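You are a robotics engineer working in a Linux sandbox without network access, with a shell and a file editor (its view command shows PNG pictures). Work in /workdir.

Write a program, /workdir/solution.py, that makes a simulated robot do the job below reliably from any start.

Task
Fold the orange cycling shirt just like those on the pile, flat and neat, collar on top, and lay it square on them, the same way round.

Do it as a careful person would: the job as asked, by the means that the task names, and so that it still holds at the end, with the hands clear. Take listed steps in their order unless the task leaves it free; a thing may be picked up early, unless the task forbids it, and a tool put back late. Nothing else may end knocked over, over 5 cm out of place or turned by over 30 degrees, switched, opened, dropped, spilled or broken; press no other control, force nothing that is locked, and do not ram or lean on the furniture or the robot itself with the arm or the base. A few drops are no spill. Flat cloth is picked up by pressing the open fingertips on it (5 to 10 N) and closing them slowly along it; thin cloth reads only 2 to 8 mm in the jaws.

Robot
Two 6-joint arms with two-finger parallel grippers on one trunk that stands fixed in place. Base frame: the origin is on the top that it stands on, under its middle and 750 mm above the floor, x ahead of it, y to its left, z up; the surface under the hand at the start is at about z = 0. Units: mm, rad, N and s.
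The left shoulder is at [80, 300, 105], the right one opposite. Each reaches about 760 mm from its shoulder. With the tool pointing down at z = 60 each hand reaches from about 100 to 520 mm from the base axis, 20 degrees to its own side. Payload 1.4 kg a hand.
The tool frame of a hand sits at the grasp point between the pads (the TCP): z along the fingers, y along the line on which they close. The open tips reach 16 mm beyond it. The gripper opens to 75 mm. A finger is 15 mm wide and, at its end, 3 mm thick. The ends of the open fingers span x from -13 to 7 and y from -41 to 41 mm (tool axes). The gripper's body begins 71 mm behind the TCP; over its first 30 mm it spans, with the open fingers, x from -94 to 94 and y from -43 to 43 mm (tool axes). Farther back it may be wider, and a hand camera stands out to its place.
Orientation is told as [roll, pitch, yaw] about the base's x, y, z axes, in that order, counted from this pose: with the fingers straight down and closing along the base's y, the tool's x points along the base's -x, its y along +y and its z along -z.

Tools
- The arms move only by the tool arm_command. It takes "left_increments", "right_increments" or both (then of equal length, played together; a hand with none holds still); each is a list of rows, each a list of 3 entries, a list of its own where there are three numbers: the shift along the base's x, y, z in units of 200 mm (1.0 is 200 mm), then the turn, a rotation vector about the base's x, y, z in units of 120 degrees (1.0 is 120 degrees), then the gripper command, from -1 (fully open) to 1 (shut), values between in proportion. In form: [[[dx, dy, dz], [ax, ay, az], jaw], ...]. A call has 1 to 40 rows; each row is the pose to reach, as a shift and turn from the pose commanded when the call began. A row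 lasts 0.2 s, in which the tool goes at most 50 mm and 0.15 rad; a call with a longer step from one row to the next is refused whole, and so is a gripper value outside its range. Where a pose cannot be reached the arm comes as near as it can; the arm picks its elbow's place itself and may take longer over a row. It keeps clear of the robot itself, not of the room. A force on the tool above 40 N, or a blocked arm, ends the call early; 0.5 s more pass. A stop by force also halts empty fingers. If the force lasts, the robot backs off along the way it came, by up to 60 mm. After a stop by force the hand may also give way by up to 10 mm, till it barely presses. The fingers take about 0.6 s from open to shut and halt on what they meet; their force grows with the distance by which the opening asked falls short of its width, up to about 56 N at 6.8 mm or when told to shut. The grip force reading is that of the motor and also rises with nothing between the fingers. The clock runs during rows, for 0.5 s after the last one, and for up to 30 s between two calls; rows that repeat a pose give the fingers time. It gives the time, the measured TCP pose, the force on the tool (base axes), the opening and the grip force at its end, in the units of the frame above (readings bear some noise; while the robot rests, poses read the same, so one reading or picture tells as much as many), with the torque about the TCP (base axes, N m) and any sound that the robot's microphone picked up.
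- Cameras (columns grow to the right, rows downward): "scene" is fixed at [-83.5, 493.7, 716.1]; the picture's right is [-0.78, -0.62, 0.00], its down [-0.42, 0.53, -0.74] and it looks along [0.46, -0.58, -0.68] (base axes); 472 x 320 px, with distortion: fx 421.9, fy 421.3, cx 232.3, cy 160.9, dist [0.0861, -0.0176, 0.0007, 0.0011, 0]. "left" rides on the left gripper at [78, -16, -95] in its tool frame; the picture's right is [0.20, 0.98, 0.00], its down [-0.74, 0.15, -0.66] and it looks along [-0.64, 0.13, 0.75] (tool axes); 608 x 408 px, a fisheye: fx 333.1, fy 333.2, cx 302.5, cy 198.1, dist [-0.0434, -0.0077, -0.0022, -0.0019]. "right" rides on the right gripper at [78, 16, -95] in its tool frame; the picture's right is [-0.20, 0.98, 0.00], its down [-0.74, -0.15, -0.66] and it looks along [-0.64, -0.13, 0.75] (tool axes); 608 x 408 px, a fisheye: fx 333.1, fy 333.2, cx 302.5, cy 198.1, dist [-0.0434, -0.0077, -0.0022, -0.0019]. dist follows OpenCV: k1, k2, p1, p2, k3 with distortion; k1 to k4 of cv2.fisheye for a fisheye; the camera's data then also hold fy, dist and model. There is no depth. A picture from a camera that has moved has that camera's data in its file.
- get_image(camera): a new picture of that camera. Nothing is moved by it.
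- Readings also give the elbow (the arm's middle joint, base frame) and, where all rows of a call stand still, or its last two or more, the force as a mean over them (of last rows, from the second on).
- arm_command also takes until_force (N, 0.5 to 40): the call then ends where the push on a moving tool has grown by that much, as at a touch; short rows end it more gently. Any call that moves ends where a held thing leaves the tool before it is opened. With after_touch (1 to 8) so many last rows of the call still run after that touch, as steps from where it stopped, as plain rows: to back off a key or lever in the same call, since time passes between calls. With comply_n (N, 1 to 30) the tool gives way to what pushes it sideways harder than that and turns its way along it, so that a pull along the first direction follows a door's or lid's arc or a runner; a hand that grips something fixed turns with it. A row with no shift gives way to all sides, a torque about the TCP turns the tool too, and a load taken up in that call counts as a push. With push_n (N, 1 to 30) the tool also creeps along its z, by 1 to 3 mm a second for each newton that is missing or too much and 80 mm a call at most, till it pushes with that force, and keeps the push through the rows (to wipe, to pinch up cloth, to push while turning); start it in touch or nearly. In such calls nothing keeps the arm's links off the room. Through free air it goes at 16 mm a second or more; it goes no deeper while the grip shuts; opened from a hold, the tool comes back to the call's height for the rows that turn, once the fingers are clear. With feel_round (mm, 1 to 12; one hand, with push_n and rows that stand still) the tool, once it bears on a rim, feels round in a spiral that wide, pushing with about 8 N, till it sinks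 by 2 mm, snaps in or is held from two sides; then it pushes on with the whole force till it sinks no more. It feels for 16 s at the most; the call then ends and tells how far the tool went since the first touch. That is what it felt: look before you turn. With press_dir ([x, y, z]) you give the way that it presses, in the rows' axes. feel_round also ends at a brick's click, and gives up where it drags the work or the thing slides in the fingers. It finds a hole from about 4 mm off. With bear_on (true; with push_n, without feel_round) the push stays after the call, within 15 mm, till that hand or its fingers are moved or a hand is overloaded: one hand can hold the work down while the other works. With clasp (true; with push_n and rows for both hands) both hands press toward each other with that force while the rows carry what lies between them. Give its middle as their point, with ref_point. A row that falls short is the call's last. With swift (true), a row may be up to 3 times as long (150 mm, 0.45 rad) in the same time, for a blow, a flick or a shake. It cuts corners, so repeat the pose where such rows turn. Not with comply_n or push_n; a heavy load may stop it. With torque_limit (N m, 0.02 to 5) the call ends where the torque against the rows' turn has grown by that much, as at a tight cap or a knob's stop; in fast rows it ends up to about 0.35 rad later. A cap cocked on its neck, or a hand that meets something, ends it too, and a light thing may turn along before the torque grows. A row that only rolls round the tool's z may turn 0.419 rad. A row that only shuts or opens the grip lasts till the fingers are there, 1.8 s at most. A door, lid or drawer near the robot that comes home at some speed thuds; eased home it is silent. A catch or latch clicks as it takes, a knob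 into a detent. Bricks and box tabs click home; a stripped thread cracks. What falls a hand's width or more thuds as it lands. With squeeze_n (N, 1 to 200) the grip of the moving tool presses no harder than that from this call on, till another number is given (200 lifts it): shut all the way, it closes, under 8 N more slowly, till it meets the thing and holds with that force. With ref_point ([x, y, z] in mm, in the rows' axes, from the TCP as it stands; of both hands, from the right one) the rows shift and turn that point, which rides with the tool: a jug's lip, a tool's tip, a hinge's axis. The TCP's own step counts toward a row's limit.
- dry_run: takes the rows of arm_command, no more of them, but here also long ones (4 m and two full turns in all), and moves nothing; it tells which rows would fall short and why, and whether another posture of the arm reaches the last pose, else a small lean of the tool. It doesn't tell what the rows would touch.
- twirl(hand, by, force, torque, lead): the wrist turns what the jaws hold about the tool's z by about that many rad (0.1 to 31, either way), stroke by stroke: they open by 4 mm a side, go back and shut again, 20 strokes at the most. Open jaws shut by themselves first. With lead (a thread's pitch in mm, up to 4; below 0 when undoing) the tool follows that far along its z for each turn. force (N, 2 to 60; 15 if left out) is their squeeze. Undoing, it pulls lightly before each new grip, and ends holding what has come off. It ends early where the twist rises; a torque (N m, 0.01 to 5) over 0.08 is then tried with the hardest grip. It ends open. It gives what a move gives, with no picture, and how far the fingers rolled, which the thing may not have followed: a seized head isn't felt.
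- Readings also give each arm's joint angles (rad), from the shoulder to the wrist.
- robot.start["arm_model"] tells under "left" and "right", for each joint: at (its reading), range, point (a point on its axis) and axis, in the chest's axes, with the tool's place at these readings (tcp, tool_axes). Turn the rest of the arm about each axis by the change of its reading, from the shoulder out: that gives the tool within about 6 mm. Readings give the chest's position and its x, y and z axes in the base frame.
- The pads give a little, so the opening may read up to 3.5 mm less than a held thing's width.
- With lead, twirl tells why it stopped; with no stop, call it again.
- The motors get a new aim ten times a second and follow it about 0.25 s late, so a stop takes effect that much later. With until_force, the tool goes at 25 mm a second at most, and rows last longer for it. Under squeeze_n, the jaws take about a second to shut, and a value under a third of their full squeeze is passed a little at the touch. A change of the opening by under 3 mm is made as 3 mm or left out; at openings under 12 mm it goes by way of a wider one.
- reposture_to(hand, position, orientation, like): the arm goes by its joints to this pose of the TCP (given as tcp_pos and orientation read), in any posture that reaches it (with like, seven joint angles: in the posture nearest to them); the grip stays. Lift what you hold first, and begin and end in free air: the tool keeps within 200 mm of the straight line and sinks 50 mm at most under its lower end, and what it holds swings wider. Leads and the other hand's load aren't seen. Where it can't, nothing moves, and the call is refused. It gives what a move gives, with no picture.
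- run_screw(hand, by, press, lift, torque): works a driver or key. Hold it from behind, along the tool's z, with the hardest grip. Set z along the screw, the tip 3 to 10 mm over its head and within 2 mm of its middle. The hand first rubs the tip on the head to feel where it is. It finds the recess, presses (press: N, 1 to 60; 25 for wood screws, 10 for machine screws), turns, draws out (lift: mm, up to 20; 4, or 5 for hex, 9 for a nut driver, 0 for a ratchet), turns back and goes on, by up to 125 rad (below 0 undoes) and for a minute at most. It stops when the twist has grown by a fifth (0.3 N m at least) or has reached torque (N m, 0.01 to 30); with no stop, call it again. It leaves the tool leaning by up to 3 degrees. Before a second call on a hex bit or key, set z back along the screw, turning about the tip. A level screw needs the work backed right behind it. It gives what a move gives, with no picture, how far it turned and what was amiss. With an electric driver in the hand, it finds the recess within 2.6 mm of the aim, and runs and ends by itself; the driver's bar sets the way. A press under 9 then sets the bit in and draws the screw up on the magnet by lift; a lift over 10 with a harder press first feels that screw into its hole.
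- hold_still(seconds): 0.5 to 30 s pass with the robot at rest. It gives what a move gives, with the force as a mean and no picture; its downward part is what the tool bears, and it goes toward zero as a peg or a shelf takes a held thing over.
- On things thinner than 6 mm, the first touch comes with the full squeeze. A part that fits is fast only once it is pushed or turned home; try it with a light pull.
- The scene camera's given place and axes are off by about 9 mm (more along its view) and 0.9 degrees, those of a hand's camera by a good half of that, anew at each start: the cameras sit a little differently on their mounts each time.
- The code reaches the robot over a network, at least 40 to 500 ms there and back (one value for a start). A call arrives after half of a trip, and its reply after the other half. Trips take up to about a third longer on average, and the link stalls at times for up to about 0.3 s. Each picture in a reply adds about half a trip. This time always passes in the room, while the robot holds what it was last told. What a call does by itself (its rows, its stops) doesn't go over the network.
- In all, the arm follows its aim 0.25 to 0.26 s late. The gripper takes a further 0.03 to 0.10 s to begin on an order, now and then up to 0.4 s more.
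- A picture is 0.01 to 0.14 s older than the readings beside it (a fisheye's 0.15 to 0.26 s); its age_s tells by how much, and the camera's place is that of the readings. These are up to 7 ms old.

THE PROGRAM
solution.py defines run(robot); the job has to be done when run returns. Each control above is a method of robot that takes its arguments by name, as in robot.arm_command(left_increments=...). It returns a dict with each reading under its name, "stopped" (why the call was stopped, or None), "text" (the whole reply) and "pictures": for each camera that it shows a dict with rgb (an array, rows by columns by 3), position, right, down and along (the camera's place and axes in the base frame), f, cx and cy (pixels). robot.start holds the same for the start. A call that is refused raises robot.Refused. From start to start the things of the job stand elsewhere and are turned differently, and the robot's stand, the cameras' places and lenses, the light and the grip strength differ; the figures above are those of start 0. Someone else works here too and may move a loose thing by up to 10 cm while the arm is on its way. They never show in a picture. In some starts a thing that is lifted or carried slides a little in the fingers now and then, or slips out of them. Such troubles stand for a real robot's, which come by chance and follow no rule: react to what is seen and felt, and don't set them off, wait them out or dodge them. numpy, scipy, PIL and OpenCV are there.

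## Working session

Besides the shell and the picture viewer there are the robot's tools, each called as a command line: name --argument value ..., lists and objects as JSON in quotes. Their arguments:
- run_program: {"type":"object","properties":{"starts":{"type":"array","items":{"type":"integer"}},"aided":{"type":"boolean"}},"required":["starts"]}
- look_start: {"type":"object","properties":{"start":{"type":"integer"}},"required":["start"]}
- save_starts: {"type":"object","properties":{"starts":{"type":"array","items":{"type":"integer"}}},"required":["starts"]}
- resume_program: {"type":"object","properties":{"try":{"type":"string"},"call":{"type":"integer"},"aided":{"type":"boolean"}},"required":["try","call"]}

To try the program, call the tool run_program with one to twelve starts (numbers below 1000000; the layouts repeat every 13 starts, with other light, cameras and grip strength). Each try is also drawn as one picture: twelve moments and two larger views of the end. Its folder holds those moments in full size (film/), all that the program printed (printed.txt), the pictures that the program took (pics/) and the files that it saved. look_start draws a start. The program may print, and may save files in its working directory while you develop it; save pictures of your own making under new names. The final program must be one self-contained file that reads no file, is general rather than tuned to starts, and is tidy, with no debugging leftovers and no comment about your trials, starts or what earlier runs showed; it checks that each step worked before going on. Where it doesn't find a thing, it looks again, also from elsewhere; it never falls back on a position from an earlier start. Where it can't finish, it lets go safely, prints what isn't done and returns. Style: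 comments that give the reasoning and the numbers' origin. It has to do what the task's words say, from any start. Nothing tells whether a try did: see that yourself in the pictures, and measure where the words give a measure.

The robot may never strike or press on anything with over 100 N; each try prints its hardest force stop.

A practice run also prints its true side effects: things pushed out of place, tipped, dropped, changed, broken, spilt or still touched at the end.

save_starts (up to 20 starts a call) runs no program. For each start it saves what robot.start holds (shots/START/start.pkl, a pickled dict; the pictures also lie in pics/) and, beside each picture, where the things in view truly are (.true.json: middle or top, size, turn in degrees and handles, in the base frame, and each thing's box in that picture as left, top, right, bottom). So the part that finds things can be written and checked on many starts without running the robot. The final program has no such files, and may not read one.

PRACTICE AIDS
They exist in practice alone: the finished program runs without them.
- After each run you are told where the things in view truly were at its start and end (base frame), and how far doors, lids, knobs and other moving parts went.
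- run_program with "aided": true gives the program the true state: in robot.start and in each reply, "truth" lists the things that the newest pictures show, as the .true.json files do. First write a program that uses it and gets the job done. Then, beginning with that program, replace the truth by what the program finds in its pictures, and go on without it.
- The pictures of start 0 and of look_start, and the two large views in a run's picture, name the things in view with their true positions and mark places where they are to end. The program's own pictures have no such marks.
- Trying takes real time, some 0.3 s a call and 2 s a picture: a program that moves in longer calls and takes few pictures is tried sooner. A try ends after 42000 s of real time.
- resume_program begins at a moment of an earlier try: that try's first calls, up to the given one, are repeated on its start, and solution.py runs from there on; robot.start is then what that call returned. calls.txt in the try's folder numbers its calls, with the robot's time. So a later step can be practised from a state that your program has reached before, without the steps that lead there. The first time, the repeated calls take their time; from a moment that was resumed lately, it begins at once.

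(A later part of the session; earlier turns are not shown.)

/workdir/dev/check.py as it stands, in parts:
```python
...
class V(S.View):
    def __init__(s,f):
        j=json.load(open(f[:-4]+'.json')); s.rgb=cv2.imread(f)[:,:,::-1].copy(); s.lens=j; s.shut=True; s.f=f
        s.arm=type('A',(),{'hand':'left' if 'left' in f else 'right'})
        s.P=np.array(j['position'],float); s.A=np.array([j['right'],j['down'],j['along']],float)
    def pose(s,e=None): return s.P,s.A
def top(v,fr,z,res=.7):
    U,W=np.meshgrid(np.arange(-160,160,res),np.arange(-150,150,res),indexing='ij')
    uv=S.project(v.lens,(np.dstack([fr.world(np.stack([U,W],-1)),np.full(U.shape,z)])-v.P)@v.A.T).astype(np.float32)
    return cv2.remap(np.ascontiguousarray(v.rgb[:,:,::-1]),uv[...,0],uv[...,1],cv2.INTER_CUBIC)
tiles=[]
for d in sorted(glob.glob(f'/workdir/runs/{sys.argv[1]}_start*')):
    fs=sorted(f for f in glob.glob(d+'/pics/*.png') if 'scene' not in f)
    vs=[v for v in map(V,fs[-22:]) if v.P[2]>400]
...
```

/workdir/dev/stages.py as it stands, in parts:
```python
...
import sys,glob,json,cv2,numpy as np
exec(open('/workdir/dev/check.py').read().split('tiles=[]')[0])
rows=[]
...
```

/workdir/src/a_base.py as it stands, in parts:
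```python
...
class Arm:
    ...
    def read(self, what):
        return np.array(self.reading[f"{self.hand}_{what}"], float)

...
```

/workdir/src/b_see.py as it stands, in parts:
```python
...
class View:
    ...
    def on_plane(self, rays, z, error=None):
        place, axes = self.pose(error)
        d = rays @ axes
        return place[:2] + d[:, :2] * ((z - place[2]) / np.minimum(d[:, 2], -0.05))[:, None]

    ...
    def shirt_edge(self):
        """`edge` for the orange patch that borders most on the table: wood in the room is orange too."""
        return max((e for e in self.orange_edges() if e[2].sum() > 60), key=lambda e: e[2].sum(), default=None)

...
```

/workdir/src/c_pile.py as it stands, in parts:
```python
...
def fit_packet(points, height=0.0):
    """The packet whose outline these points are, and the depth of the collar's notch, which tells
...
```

run_program --starts '[141,142,143,144,145,146,147,148,149,150,151,152]'

```text
start 141: the program ran to its end; ended at 305 s after 138 calls; force stops 0; side effects: none; picture: runs/041_start141/film.png
truly, at the start (base frame, mm): orange cycling shirt middle [431.0, -251.0, 2.0], its own corners (two of the hem, then the upper outer ends) [[508.0, 24.0, 2.0], [716.0, -235.0, 2.0], [500.0, -519.0, 3.0], [184.0, -126.0, 3.0]], the middle of its top edge [273.0, -378.0, 2.0], 100% lying open; folded blue shirt middle [240.0, 99.0, 31.0], turned 129.0 degrees; folded yellow shirt middle [224.0, 103.0, 10.0], turned 126.0 degrees
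truly, at the end (base frame, mm): orange cycling shirt middle [249.0, 110.0, 56.0], its own corners (two of the hem, then the upper outer ends) [[189.0, 37.0, 43.0], [147.0, 92.0, 51.0], [247.0, 35.0, 58.0], [167.0, 122.0, 67.0]], the middle of its top edge [159.0, 33.0, 43.0], 27% lying open; folded blue shirt middle [240.0, 99.0, 31.0], turned 129.0 degrees
truly, parts that move: olive e-bike rear brake lever turns from 0 (shut) to 24 (open) degrees: -0 at the start, -0 to -0 on the way, -0 at the end

start 142: the program ran to its end; ended at 257 s after 122 calls; force stops 0; side effects: none; picture: runs/041_start142/film.png
truly, at the start (base frame, mm): orange cycling shirt middle [420.0, -245.0, 2.0], its own corners (two of the hem, then the upper outer ends) [[440.0, 39.0, 2.0], [696.0, -173.0, 2.0], [542.0, -494.0, 3.0], [153.0, -173.0, 3.0]], the middle of its top edge [291.0, -401.0, 2.0], 100% lying open; folded blue shirt middle [284.0, 119.0, 31.0], turned 134.0 degrees; folded yellow shirt middle [270.0, 119.0, 10.0], turned 132.0 degrees
truly, at the end (base frame, mm): orange cycling shirt middle [285.0, 130.0, 53.0], its own corners (two of the hem, then the upper outer ends) [[231.0, 51.0, 47.0], [181.0, 120.0, 48.0], [284.0, 48.0, 57.0], [206.0, 129.0, 54.0]], the middle of its top edge [207.0, 41.0, 43.0], 29% lying open; folded blue shirt middle [284.0, 119.0, 31.0], turned 135.0 degrees
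truly, parts that move: olive e-bike rear brake lever turns from 0 (shut) to 24 (open) degrees: -0 at the start, -0 to -0 on the way, -0 at the end

start 143: the program ran to its end; ended at 303 s after 182 calls; force stops 0; side effects: none; picture: runs/041_start143/film.png
truly, at the start (base frame, mm): orange cycling shirt middle [280.0, -11.0, 2.0], its own corners (two of the hem, then the upper outer ends) [[526.0, 133.0, 2.0], [495.0, -199.0, 2.0], [143.0, -252.0, 3.0], [189.0, 251.0, 3.0]], the middle of its top edge [78.0, 8.0, 2.0], 100% lying open; folded blue shirt middle [341.0, 448.0, 31.0], turned 63.0 degrees; folded yellow shirt middle [337.0, 455.0, 10.0], turned 60.0 degrees
truly, at the end (base frame, mm): orange cycling shirt middle [344.0, 437.0, 53.0], its own corners (two of the hem, then the upper outer ends) [[255.0, 460.0, 46.0], [273.0, 507.0, 46.0], [272.0, 404.0, 53.0], [311.0, 499.0, 55.0]], the middle of its top edge [234.0, 472.0, 42.0], 27% lying open; folded blue shirt middle [347.0, 442.0, 31.0], turned 65.0 degrees; folded yellow shirt middle [338.0, 444.0, 10.0], turned 63.0 degrees

start 144: the program ran to its end; ended at 278 s after 173 calls; force stops 0; side effects: none; picture: runs/041_start144/film.png
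truly, at the start (base frame, mm): orange cycling shirt middle [297.0, 34.0, 2.0], its own corners (two of the hem, then the upper outer ends) [[529.0, 200.0, 2.0], [528.0, -133.0, 2.0], [182.0, -218.0, 3.0], [183.0, 287.0, 3.0]], the middle of its top edge [94.0, 34.0, 2.0], 100% lying open; folded blue shirt middle [287.0, 499.0, 31.0], turned 101.0 degrees; folded yellow shirt middle [273.0, 498.0, 10.0], turned 99.0 degrees
truly, at the end (base frame, mm): orange cycling shirt middle [276.0, 480.0, 53.0], its own corners (two of the hem, then the upper outer ends) [[188.0, 453.0, 47.0], [197.0, 497.0, 56.0], [212.0, 424.0, 55.0], [218.0, 533.0, 57.0]], the middle of its top edge [161.0, 467.0, 43.0], 27% lying open
truly, parts that move: olive e-bike rear brake lever turns from 0 (shut) to 24 (open) degrees: -0 at the start, -0 to -0 on the way, -0 at the end

start 145: the program ran to its end; ended at 275 s after 164 calls; force stops 0; side effects: none; picture: runs/041_start145/film.png
truly, at the start (base frame, mm): orange cycling shirt middle [274.0, -3.0, 2.0], its own corners (two of the hem, then the upper outer ends) [[509.0, 159.0, 2.0], [502.0, -174.0, 2.0], [154.0, -253.0, 3.0], [164.0, 252.0, 3.0]], the middle of its top edge [71.0, 1.0, 2.0], 100% lying open; folded blue shirt middle [323.0, 481.0, 31.0], turned 121.0 degrees; folded yellow shirt middle [310.0, 486.0, 10.0], turned 118.0 degrees
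truly, at the end (base frame, mm): orange cycling shirt middle [325.0, 474.0, 54.0], its own corners (two of the hem, then the upper outer ends) [[283.0, 390.0, 49.0], [232.0, 459.0, 48.0], [286.0, 412.0, 53.0], [265.0, 445.0, 58.0]], the middle of its top edge [236.0, 422.0, 30.0], 27% lying open; folded blue shirt middle [339.0, 483.0, 31.0], turned 126.0 degrees; folded yellow shirt middle [315.0, 470.0, 10.0], turned 119.0 degrees

start 146: the program ran to its end; ended at 298 s after 183 calls; force stops 0; side effects: none; picture: runs/041_start146/film.png
truly, at the start (base frame, mm): orange cycling shirt middle [297.0, 11.0, 2.0], its own corners (two of the hem, then the upper outer ends) [[521.0, 187.0, 2.0], [535.0, -146.0, 2.0], [193.0, -246.0, 3.0], [172.0, 258.0, 3.0]], the middle of its top edge [94.0, 2.0, 2.0], 100% lying open; folded blue shirt middle [295.0, 458.0, 31.0], turned 63.0 degrees; folded yellow shirt middle [292.0, 465.0, 10.0], turned 60.0 degrees
truly, at the end (base frame, mm): orange cycling shirt middle [306.0, 449.0, 54.0], its own corners (two of the hem, then the upper outer ends) [[222.0, 461.0, 49.0], [231.0, 500.0, 56.0], [240.0, 426.0, 54.0], [281.0, 527.0, 62.0]], the middle of its top edge [205.0, 508.0, 43.0], 28% lying open; folded blue shirt middle [298.0, 448.0, 31.0], turned 67.0 degrees; folded yellow shirt middle [292.0, 449.0, 10.0], turned 65.0 degrees
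truly, parts that move: olive e-bike rear brake lever turns from 0 (shut) to 24 (open) degrees: -0 at the start, -0 to -0 on the way, -0 at the end

start 147: the program ran to its end; ended at 287 s after 138 calls; force stops 0; side effects: none; picture: runs/041_start147/film.png
truly, at the start (base frame, mm): orange cycling shirt middle [429.0, -236.0, 2.0], its own corners (two of the hem, then the upper outer ends) [[448.0, 49.0, 2.0], [705.0, -163.0, 2.0], [552.0, -485.0, 3.0], [162.0, -165.0, 3.0]], the middle of its top edge [301.0, -393.0, 2.0], 100% lying open; folded blue shirt middle [285.0, 125.0, 31.0], turned 130.0 degrees; folded yellow shirt middle [269.0, 127.0, 10.0], turned 128.0 degrees
truly, at the end (base frame, mm): orange cycling shirt middle [290.0, 129.0, 55.0], its own corners (two of the hem, then the upper outer ends) [[229.0, 47.0, 46.0], [196.0, 101.0, 56.0], [274.0, 50.0, 53.0], [211.0, 147.0, 63.0]], the middle of its top edge [209.0, 55.0, 43.0], 26% lying open; folded blue shirt middle [285.0, 125.0, 31.0], turned 130.0 degrees; olive e-bike rear brake lever middle [9.0, -475.0, 332.0], turned to -0.0 degrees (shut 0.0, open 24.0); folded yellow shirt middle [269.0, 127.0, 10.0], turned 128.0 degrees
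truly, parts that move: olive e-bike rear brake lever turns from 0 (shut) to 24 (open) degrees: -0 at the start, -0 to -0 on the way, -0 at the end

start 148: the program ran to its end; ended at 256 s after 146 calls; force stops 0; side effects: none; picture: runs/041_start148/film.png
truly, at the start (base frame, mm): orange cycling shirt middle [410.0, -261.0, 2.0], its own corners (two of the hem, then the upper outer ends) [[453.0, 22.0, 2.0], [691.0, -211.0, 2.0], [510.0, -519.0, 3.0], [149.0, -166.0, 3.0]], the middle of its top edge [268.0, -405.0, 2.0], 100% lying open; folded blue shirt middle [271.0, 107.0, 31.0], turned 139.0 degrees; folded yellow shirt middle [258.0, 101.0, 10.0], turned 136.0 degrees
truly, at the end (base frame, mm): orange cycling shirt middle [274.0, 118.0, 56.0], its own corners (two of the hem, then the upper outer ends) [[227.0, 22.0, 52.0], [182.0, 71.0, 52.0], [273.0, 39.0, 65.0], [193.0, 123.0, 60.0]], the middle of its top edge [207.0, 31.0, 47.0], 25% lying open; olive e-bike rear brake lever middle [9.0, -475.0, 332.0], turned to -0.0 degrees (shut 0.0, open 24.0); folded blue shirt middle [271.0, 107.0, 31.0], turned 139.0 degrees; folded yellow shirt middle [258.0, 101.0, 10.0], turned 136.0 degrees
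truly, parts that move: olive e-bike rear brake lever turns from 0 (shut) to 24 (open) degrees: -0 at the start, -0 to -0 on the way, -0 at the end

start 149: the program ran to its end; ended at 212 s after 122 calls; force stops 0; side effects: none; picture: runs/041_start149/film.png
truly, at the start (base frame, mm): orange cycling shirt middle [468.0, -263.0, 2.0], its own corners (two of the hem, then the upper outer ends) [[584.0, -2.0, 2.0], [752.0, -290.0, 2.0], [497.0, -537.0, 2.0], [241.0, -103.0, 3.0]], the middle of its top edge [293.0, -365.0, 2.0], 100% lying open; folded blue shirt middle [270.0, 106.0, 31.0], turned 137.0 degrees; folded yellow shirt middle [257.0, 103.0, 10.0], turned 135.0 degrees
truly, at the end (base frame, mm): orange cycling shirt middle [283.0, 120.0, 54.0], its own corners (two of the hem, then the upper outer ends) [[250.0, 27.0, 45.0], [198.0, 68.0, 48.0], [295.0, 38.0, 52.0], [199.0, 120.0, 65.0]], the middle of its top edge [210.0, 31.0, 43.0], 27% lying open; olive e-bike rear brake lever middle [9.0, -475.0, 332.0], turned to -0.0 degrees (shut 0.0, open 24.0); folded blue shirt middle [270.0, 106.0, 31.0], turned 137.0 degrees; folded yellow shirt middle [257.0, 103.0, 10.0], turned 135.0 degrees
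truly, parts that move: olive e-bike rear brake lever turns from 0 (shut) to 24 (open) degrees: -0 at the start, -0 to -0 on the way, -0 at the end

start 150: the program ran to its end; ended at 309 s after 197 calls; force stops 0; side effects: none; picture: runs/041_start150/film.png
truly, at the start (base frame, mm): orange cycling shirt middle [278.0, -9.0, 2.0], its own corners (two of the hem, then the upper outer ends) [[511.0, 155.0, 2.0], [508.0, -178.0, 2.0], [160.0, -260.0, 3.0], [167.0, 244.0, 3.0]], the middle of its top edge [75.0, -7.0, 2.0], 100% lying open; folded blue shirt middle [282.0, 479.0, 31.0], turned 66.0 degrees; folded yellow shirt middle [277.0, 485.0, 10.0], turned 64.0 degrees
truly, at the end (base frame, mm): orange cycling shirt middle [282.0, 468.0, 53.0], its own corners (two of the hem, then the upper outer ends) [[186.0, 476.0, 46.0], [203.0, 526.0, 48.0], [212.0, 437.0, 55.0], [245.0, 541.0, 57.0]], the middle of its top edge [178.0, 510.0, 36.0], 27% lying open; folded blue shirt middle [288.0, 472.0, 31.0], turned 71.0 degrees
truly, parts that move: olive e-bike rear brake lever turns from 0 (shut) to 24 (open) degrees: -0 at the start, -0 to -0 on the way, -0 at the end

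start 151: the program ran to its end; ended at 292 s after 151 calls; force stops 0; side effects: none; picture: runs/041_start151/film.png
truly, at the start (base frame, mm): orange cycling shirt middle [284.0, -15.0, 2.0], its own corners (two of the hem, then the upper outer ends) [[499.0, 173.0, 2.0], [530.0, -159.0, 2.0], [193.0, -277.0, 3.0], [146.0, 226.0, 3.0]], the middle of its top edge [82.0, -34.0, 2.0], 100% lying open; folded blue shirt middle [338.0, 400.0, 31.0], turned 86.0 degrees; folded yellow shirt middle [328.0, 412.0, 10.0], turned 83.0 degrees
truly, at the end (base frame, mm): orange cycling shirt middle [340.0, 381.0, 54.0], its own corners (two of the hem, then the upper outer ends) [[249.0, 390.0, 52.0], [258.0, 424.0, 50.0], [262.0, 347.0, 55.0], [291.0, 435.0, 65.0]], the middle of its top edge [231.0, 384.0, 43.0], 27% lying open; folded blue shirt middle [343.0, 382.0, 31.0], turned 80.0 degrees
truly, parts that move: olive e-bike rear brake lever turns from 0 (shut) to 24 (open) degrees: -0 at the start, -0 to -0 on the way, -0 at the end

start 152: the program ran to its end; ended at 283 s after 168 calls; force stops 0; side effects: none; picture: runs/041_start152/film.png
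truly, at the start (base frame, mm): orange cycling shirt middle [288.0, 51.0, 2.0], its own corners (two of the hem, then the upper outer ends) [[530.0, 202.0, 2.0], [508.0, -130.0, 2.0], [156.0, -193.0, 3.0], [190.0, 311.0, 3.0]], the middle of its top edge [86.0, 65.0, 2.0], 100% lying open; folded blue shirt middle [333.0, 397.0, 31.0], turned 85.0 degrees; folded yellow shirt middle [323.0, 410.0, 10.0], turned 83.0 degrees
truly, at the end (base frame, mm): orange cycling shirt middle [330.0, 391.0, 53.0], its own corners (two of the hem, then the upper outer ends) [[235.0, 390.0, 49.0], [239.0, 412.0, 52.0], [270.0, 354.0, 54.0], [284.0, 451.0, 55.0]], the middle of its top edge [217.0, 396.0, 43.0], 26% lying open; folded blue shirt middle [329.0, 393.0, 31.0], turned 86.0 degrees
truly, parts that move: olive e-bike rear brake lever turns from 0 (shut) to 24 (open) degrees: -0 at the start, -0 to -0 on the way, -0 at the end
```

```bash
cd /workdir && for d in runs/041_*; do cmp -s solution.py $d/solution.py || echo "$d differs"; cat $d/printed.txt; done; python3 dev/check.py 041 && python3 dev/ruler.py 041
```

```text
141 same cam dP 9 size 184 x 238 beyond pile edges: collar +5 fold +7 sides -7 +2 turn -2 scale 0.97
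142 same cam dP 9 size 203 x 239 beyond pile edges: collar +7 fold +4 sides -8 +21 turn -4 scale 1.00
143 same cam dP 29 size 192 x 236 beyond pile edges: collar +14 fold -6 sides +8 -5 turn -1 scale 0.99
144 same cam dP 137 size 193 x 238 beyond pile edges: collar +9 fold +0 sides -10 +14 turn 0 scale 0.93
145 same cam dP 10 size 195 x 220 beyond pile edges: collar -4 fold -2 sides +3 +4 turn 2 scale 1.03
146 OTHER CAM dP 227 size 188 x 223 beyond pile edges: collar +37 fold -35 sides +23 -24 turn -4 scale 0.94
147 same cam dP 3 size 188 x 228 beyond pile edges: collar +1 fold -3 sides -3 +3 turn -2 scale 1.01
148 same cam dP 3 size 188 x 228 beyond pile edges: collar -4 fold +2 sides -6 +6 turn -3 scale 1.01
149 same cam dP 8 size 189 x 231 beyond pile edges: collar -5 fold +12 sides +5 -5 turn 2 scale 1.01
150 OTHER CAM dP 86 size 186 x 217 beyond pile edges: collar +2 fold -9 sides -34 +31 turn -3 scale 0.96
151 same cam dP 4 size 197 x 225 beyond pile edges: collar +7 fold -9 sides +10 -2 turn 1 scale 1.00
152 OTHER CAM dP 85 size 188 x 228 beyond pile edges: collar +43 fold -44 sides -25 +24 turn -4 scale 0.97
141 pile 185 x 226 (n=2)  laid 187 x 239 (n=1)
142 pile 183 x 225 (n=4)  laid 203 x 242 (n=1)
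143 pile 188 x 228 (n=3)  laid 196 x 239 (n=3)
144 pile 187 x 227 (n=5)  laid 198 x 241 (n=3)
145 pile 185 x 224 (n=3)  laid 201 x 228 (n=3)
146 pile 183 x 224 (n=5)  laid 193 x 233 (n=3)
147 pile 186 x 227 (n=2)  laid 188 x 226 (n=1)
148 pile 187 x 228 (n=2)  laid 191 x 229 (n=1)
149 pile 185 x 227 (n=3)  laid 192 x 234 (n=1)
150 pile 183 x 223 (n=5)  laid 195 x 230 (n=4)
151 pile 187 x 226 (n=4)  laid 202 x 229 (n=2)
152 pile 186 x 227 (n=3)  laid 192 x 239 (n=4)
pile over all [105.3 185.5 226.5] [2.4 2.1 2.8]
```

View /workdir/dev/m.png

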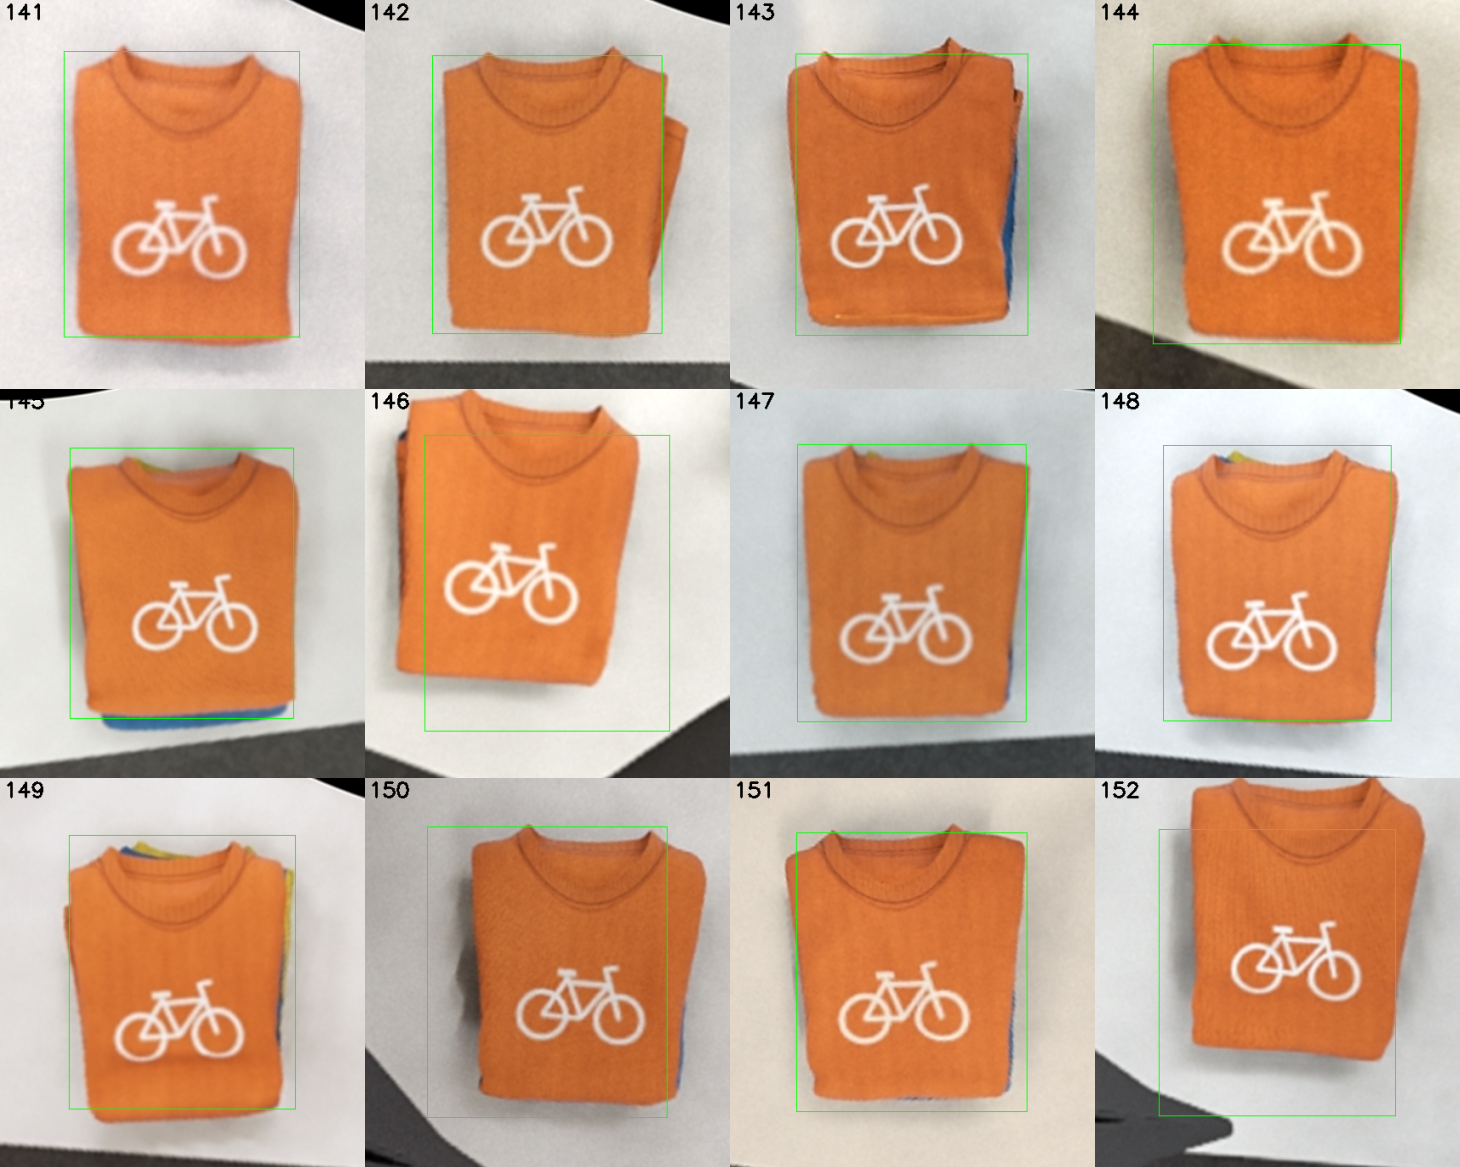

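```bash
cd /workdir && cat > dev/last.py <<'EOF'
"""The last high view of each try, with how far the pile's own colours show beside the orange shirt; and the close looks (one before each pinch)."""
import sys,glob,json,cv2,numpy as np
exec(open('/workdir/dev/check.py').read().split('tiles=[]')[0])
from scipy import ndimage as ni
tiles=[]
for d in sorted(glob.glob(f'/workdir/runs/{sys.argv[1]}_start*')):
    fs=sorted(f for f in glob.glob(d+'/pics/*.png') if 'scene' not in f)
    z={f:json.load(open(f[:-4]+'.json'))['position'][2] for f in fs}
    print(d[-3:],'close looks:',' '.join(f.split('/')[-1][:5] for f in fs if z[f]<260 and int(f.split('/')[-1][:3])>17))
    v=V([f for f in fs if z[f]>400][-1]); e=v.shirt_edge(); pts=v.on_plane(e[0][e[1]],48)
    p,_=S.fit_packet(pts); im=top(v,p.frame,48)
    h,s,val=np.moveaxis(cv2.cvtColor(cv2.GaussianBlur(im,(0,0),1).astype(np.float32)/255,cv2.COLOR_BGR2HSV),-1,0)
    org=ni.binary_fill_holes(((h<33)|(h>352))&(s>.42)); blue=ni.binary_opening((h>190)&(h<240)&(s>.4)&(val>.25),iterations=1)
    dist=ni.distance_transform_edt(~org)*.7; blue&=dist<45
    cv2.putText(im,'%s blue shows %.0f'%(d[-3:],dist[blue].max(initial=0)),(4,22),0,.8,(0,0,0),2); tiles.append(cv2.resize(im,None,fx=.85,fy=.85,interpolation=cv2.INTER_AREA))
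cv2.imwrite('/workdir/dev/m.png',np.vstack([np.hstack(tiles[i:i+4]) for i in range(0,len(tiles),4)]))
EOF
python3 dev/last.py 041
```

```text
141 close looks: 027_r 046_r 086_l 087_r 106_l 107_r 116_l 117_r 150_l 152_r
142 close looks: 027_r 046_r 086_l 087_r 096_l 097_r 132_l 133_r
143 close looks: 031_l 049_r 068_l 069_r 088_l 089_r 097_l 098_r 159_l 160_r
144 close looks: 025_l 042_l 060_l 061_r 071_l 072_r 145_l 146_r
145 close looks: 026_l 045_r 064_l 065_r 075_l 076_r 138_l 139_r
146 close looks: 026_l 045_r 075_l 076_r 085_l 086_r 161_l 162_r
147 close looks: 027_r 046_r 086_l 087_r 106_l 107_r 115_l 116_r 151_l 152_r
148 close looks: 026_r 044_r 093_l 094_r 112_l 113_r 121_l 122_r 156_l 157_r
149 close looks: 026_r 044_r 082_l 083_r 092_l 093_r 128_l 129_r
150 close looks: 025_l 043_r 062_l 063_r 072_l 073_r 160_l 161_r
151 close looks: 026_l 045_r 064_l 065_r 075_l 076_r 144_l 145_r
152 close looks: 026_l 044_l 062_l 063_r 073_l 074_r 135_l 136_r
```

View /workdir/dev/m.png

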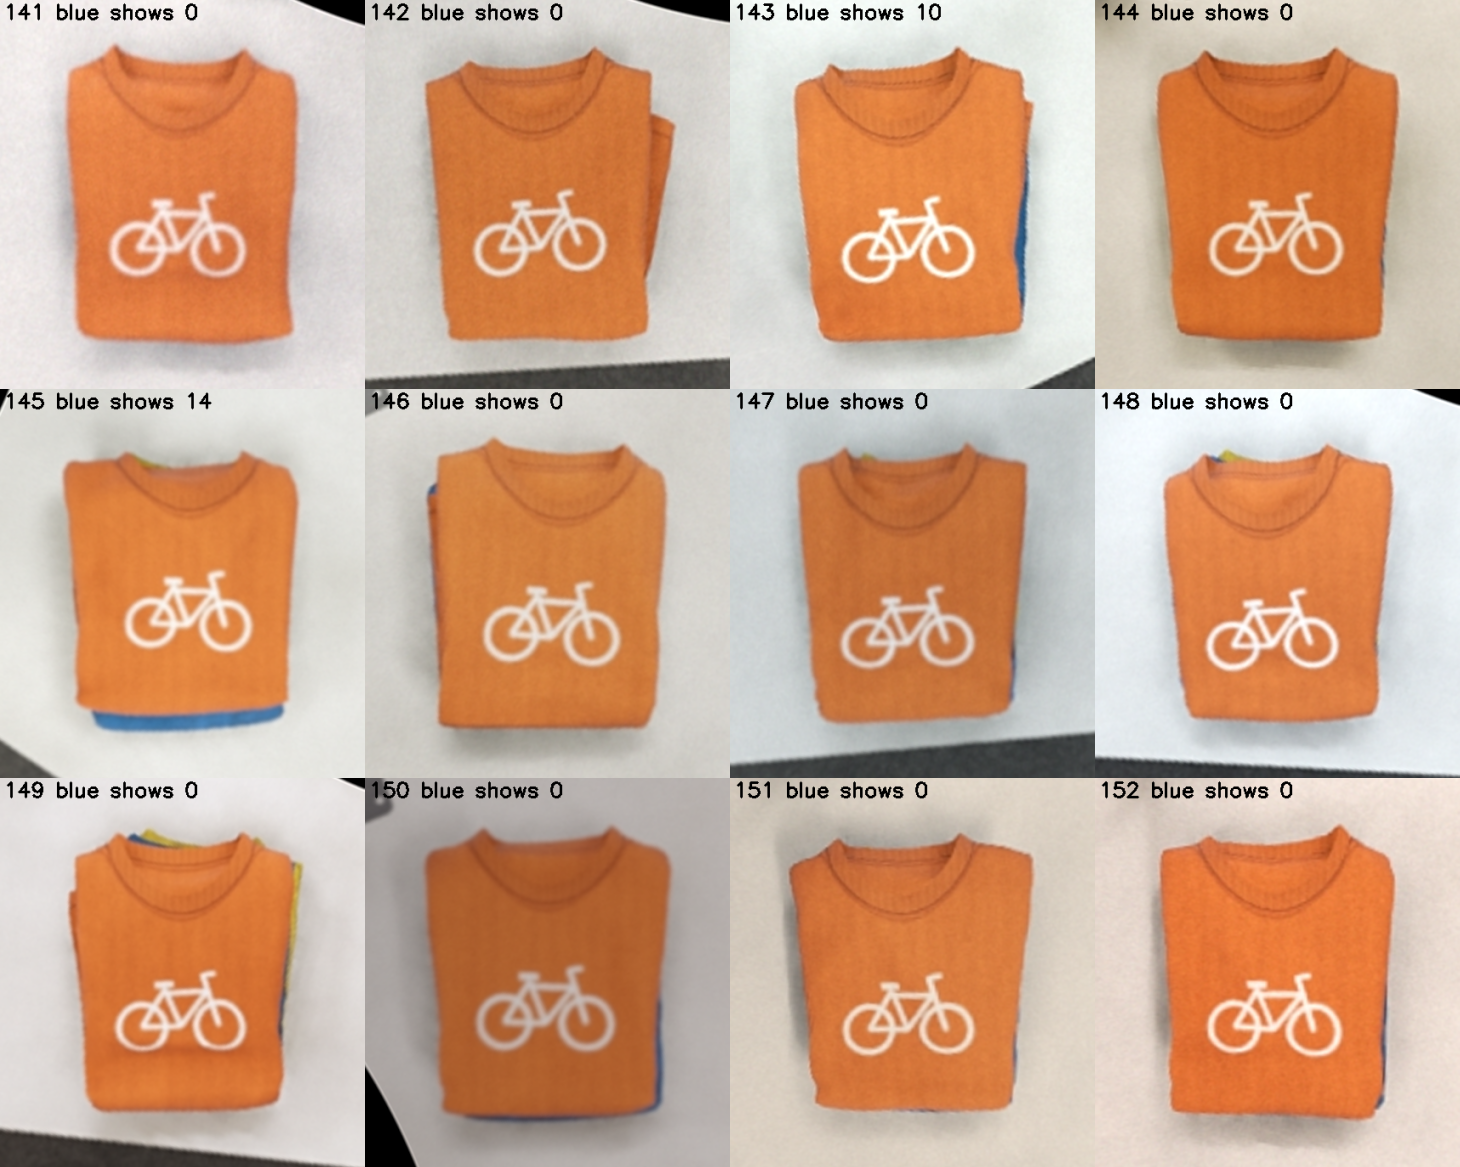

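View /workdir/runs/041_start145/film.png

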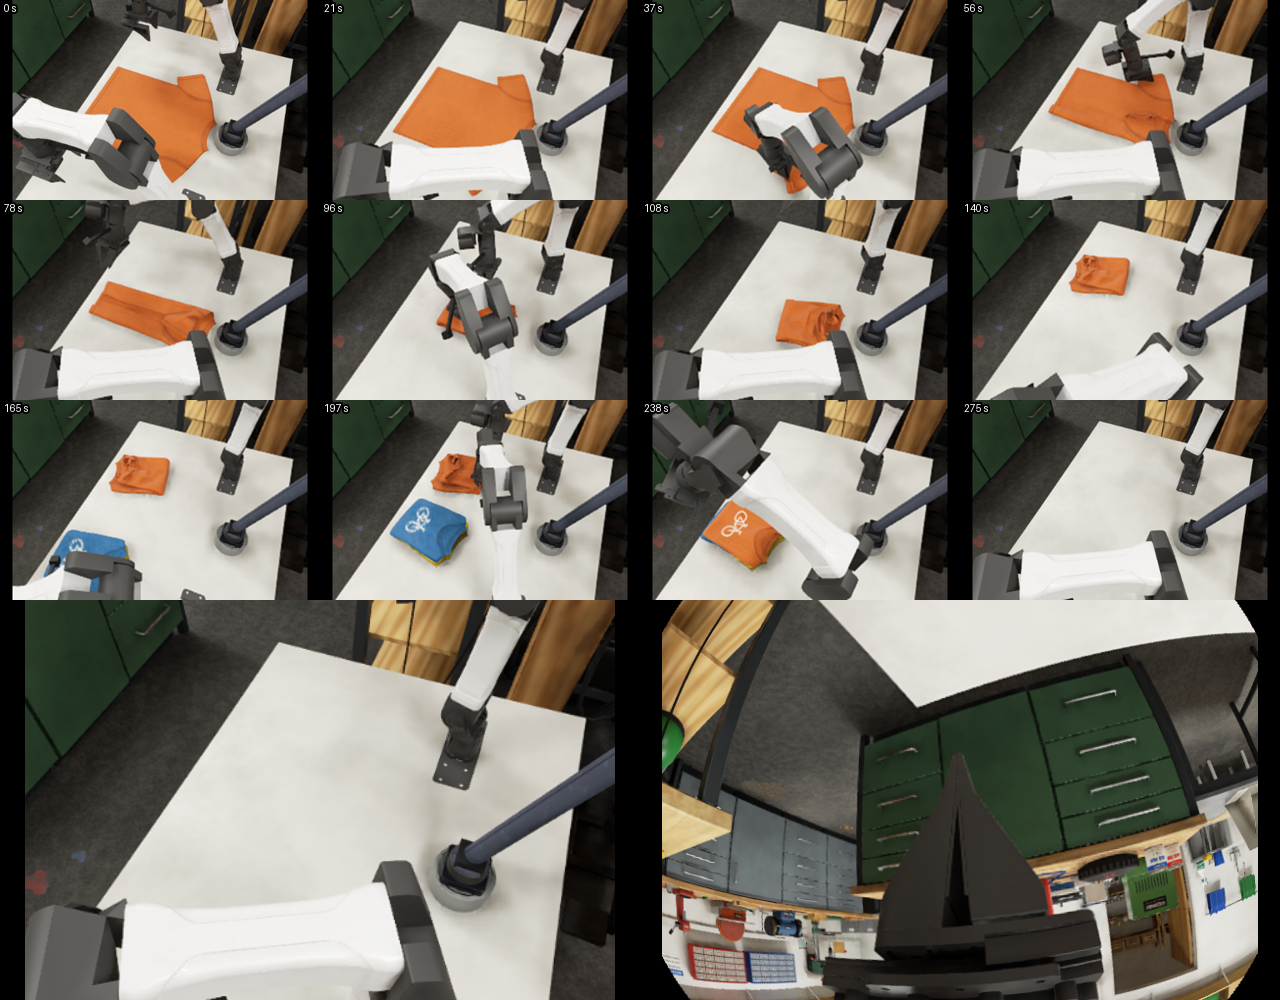

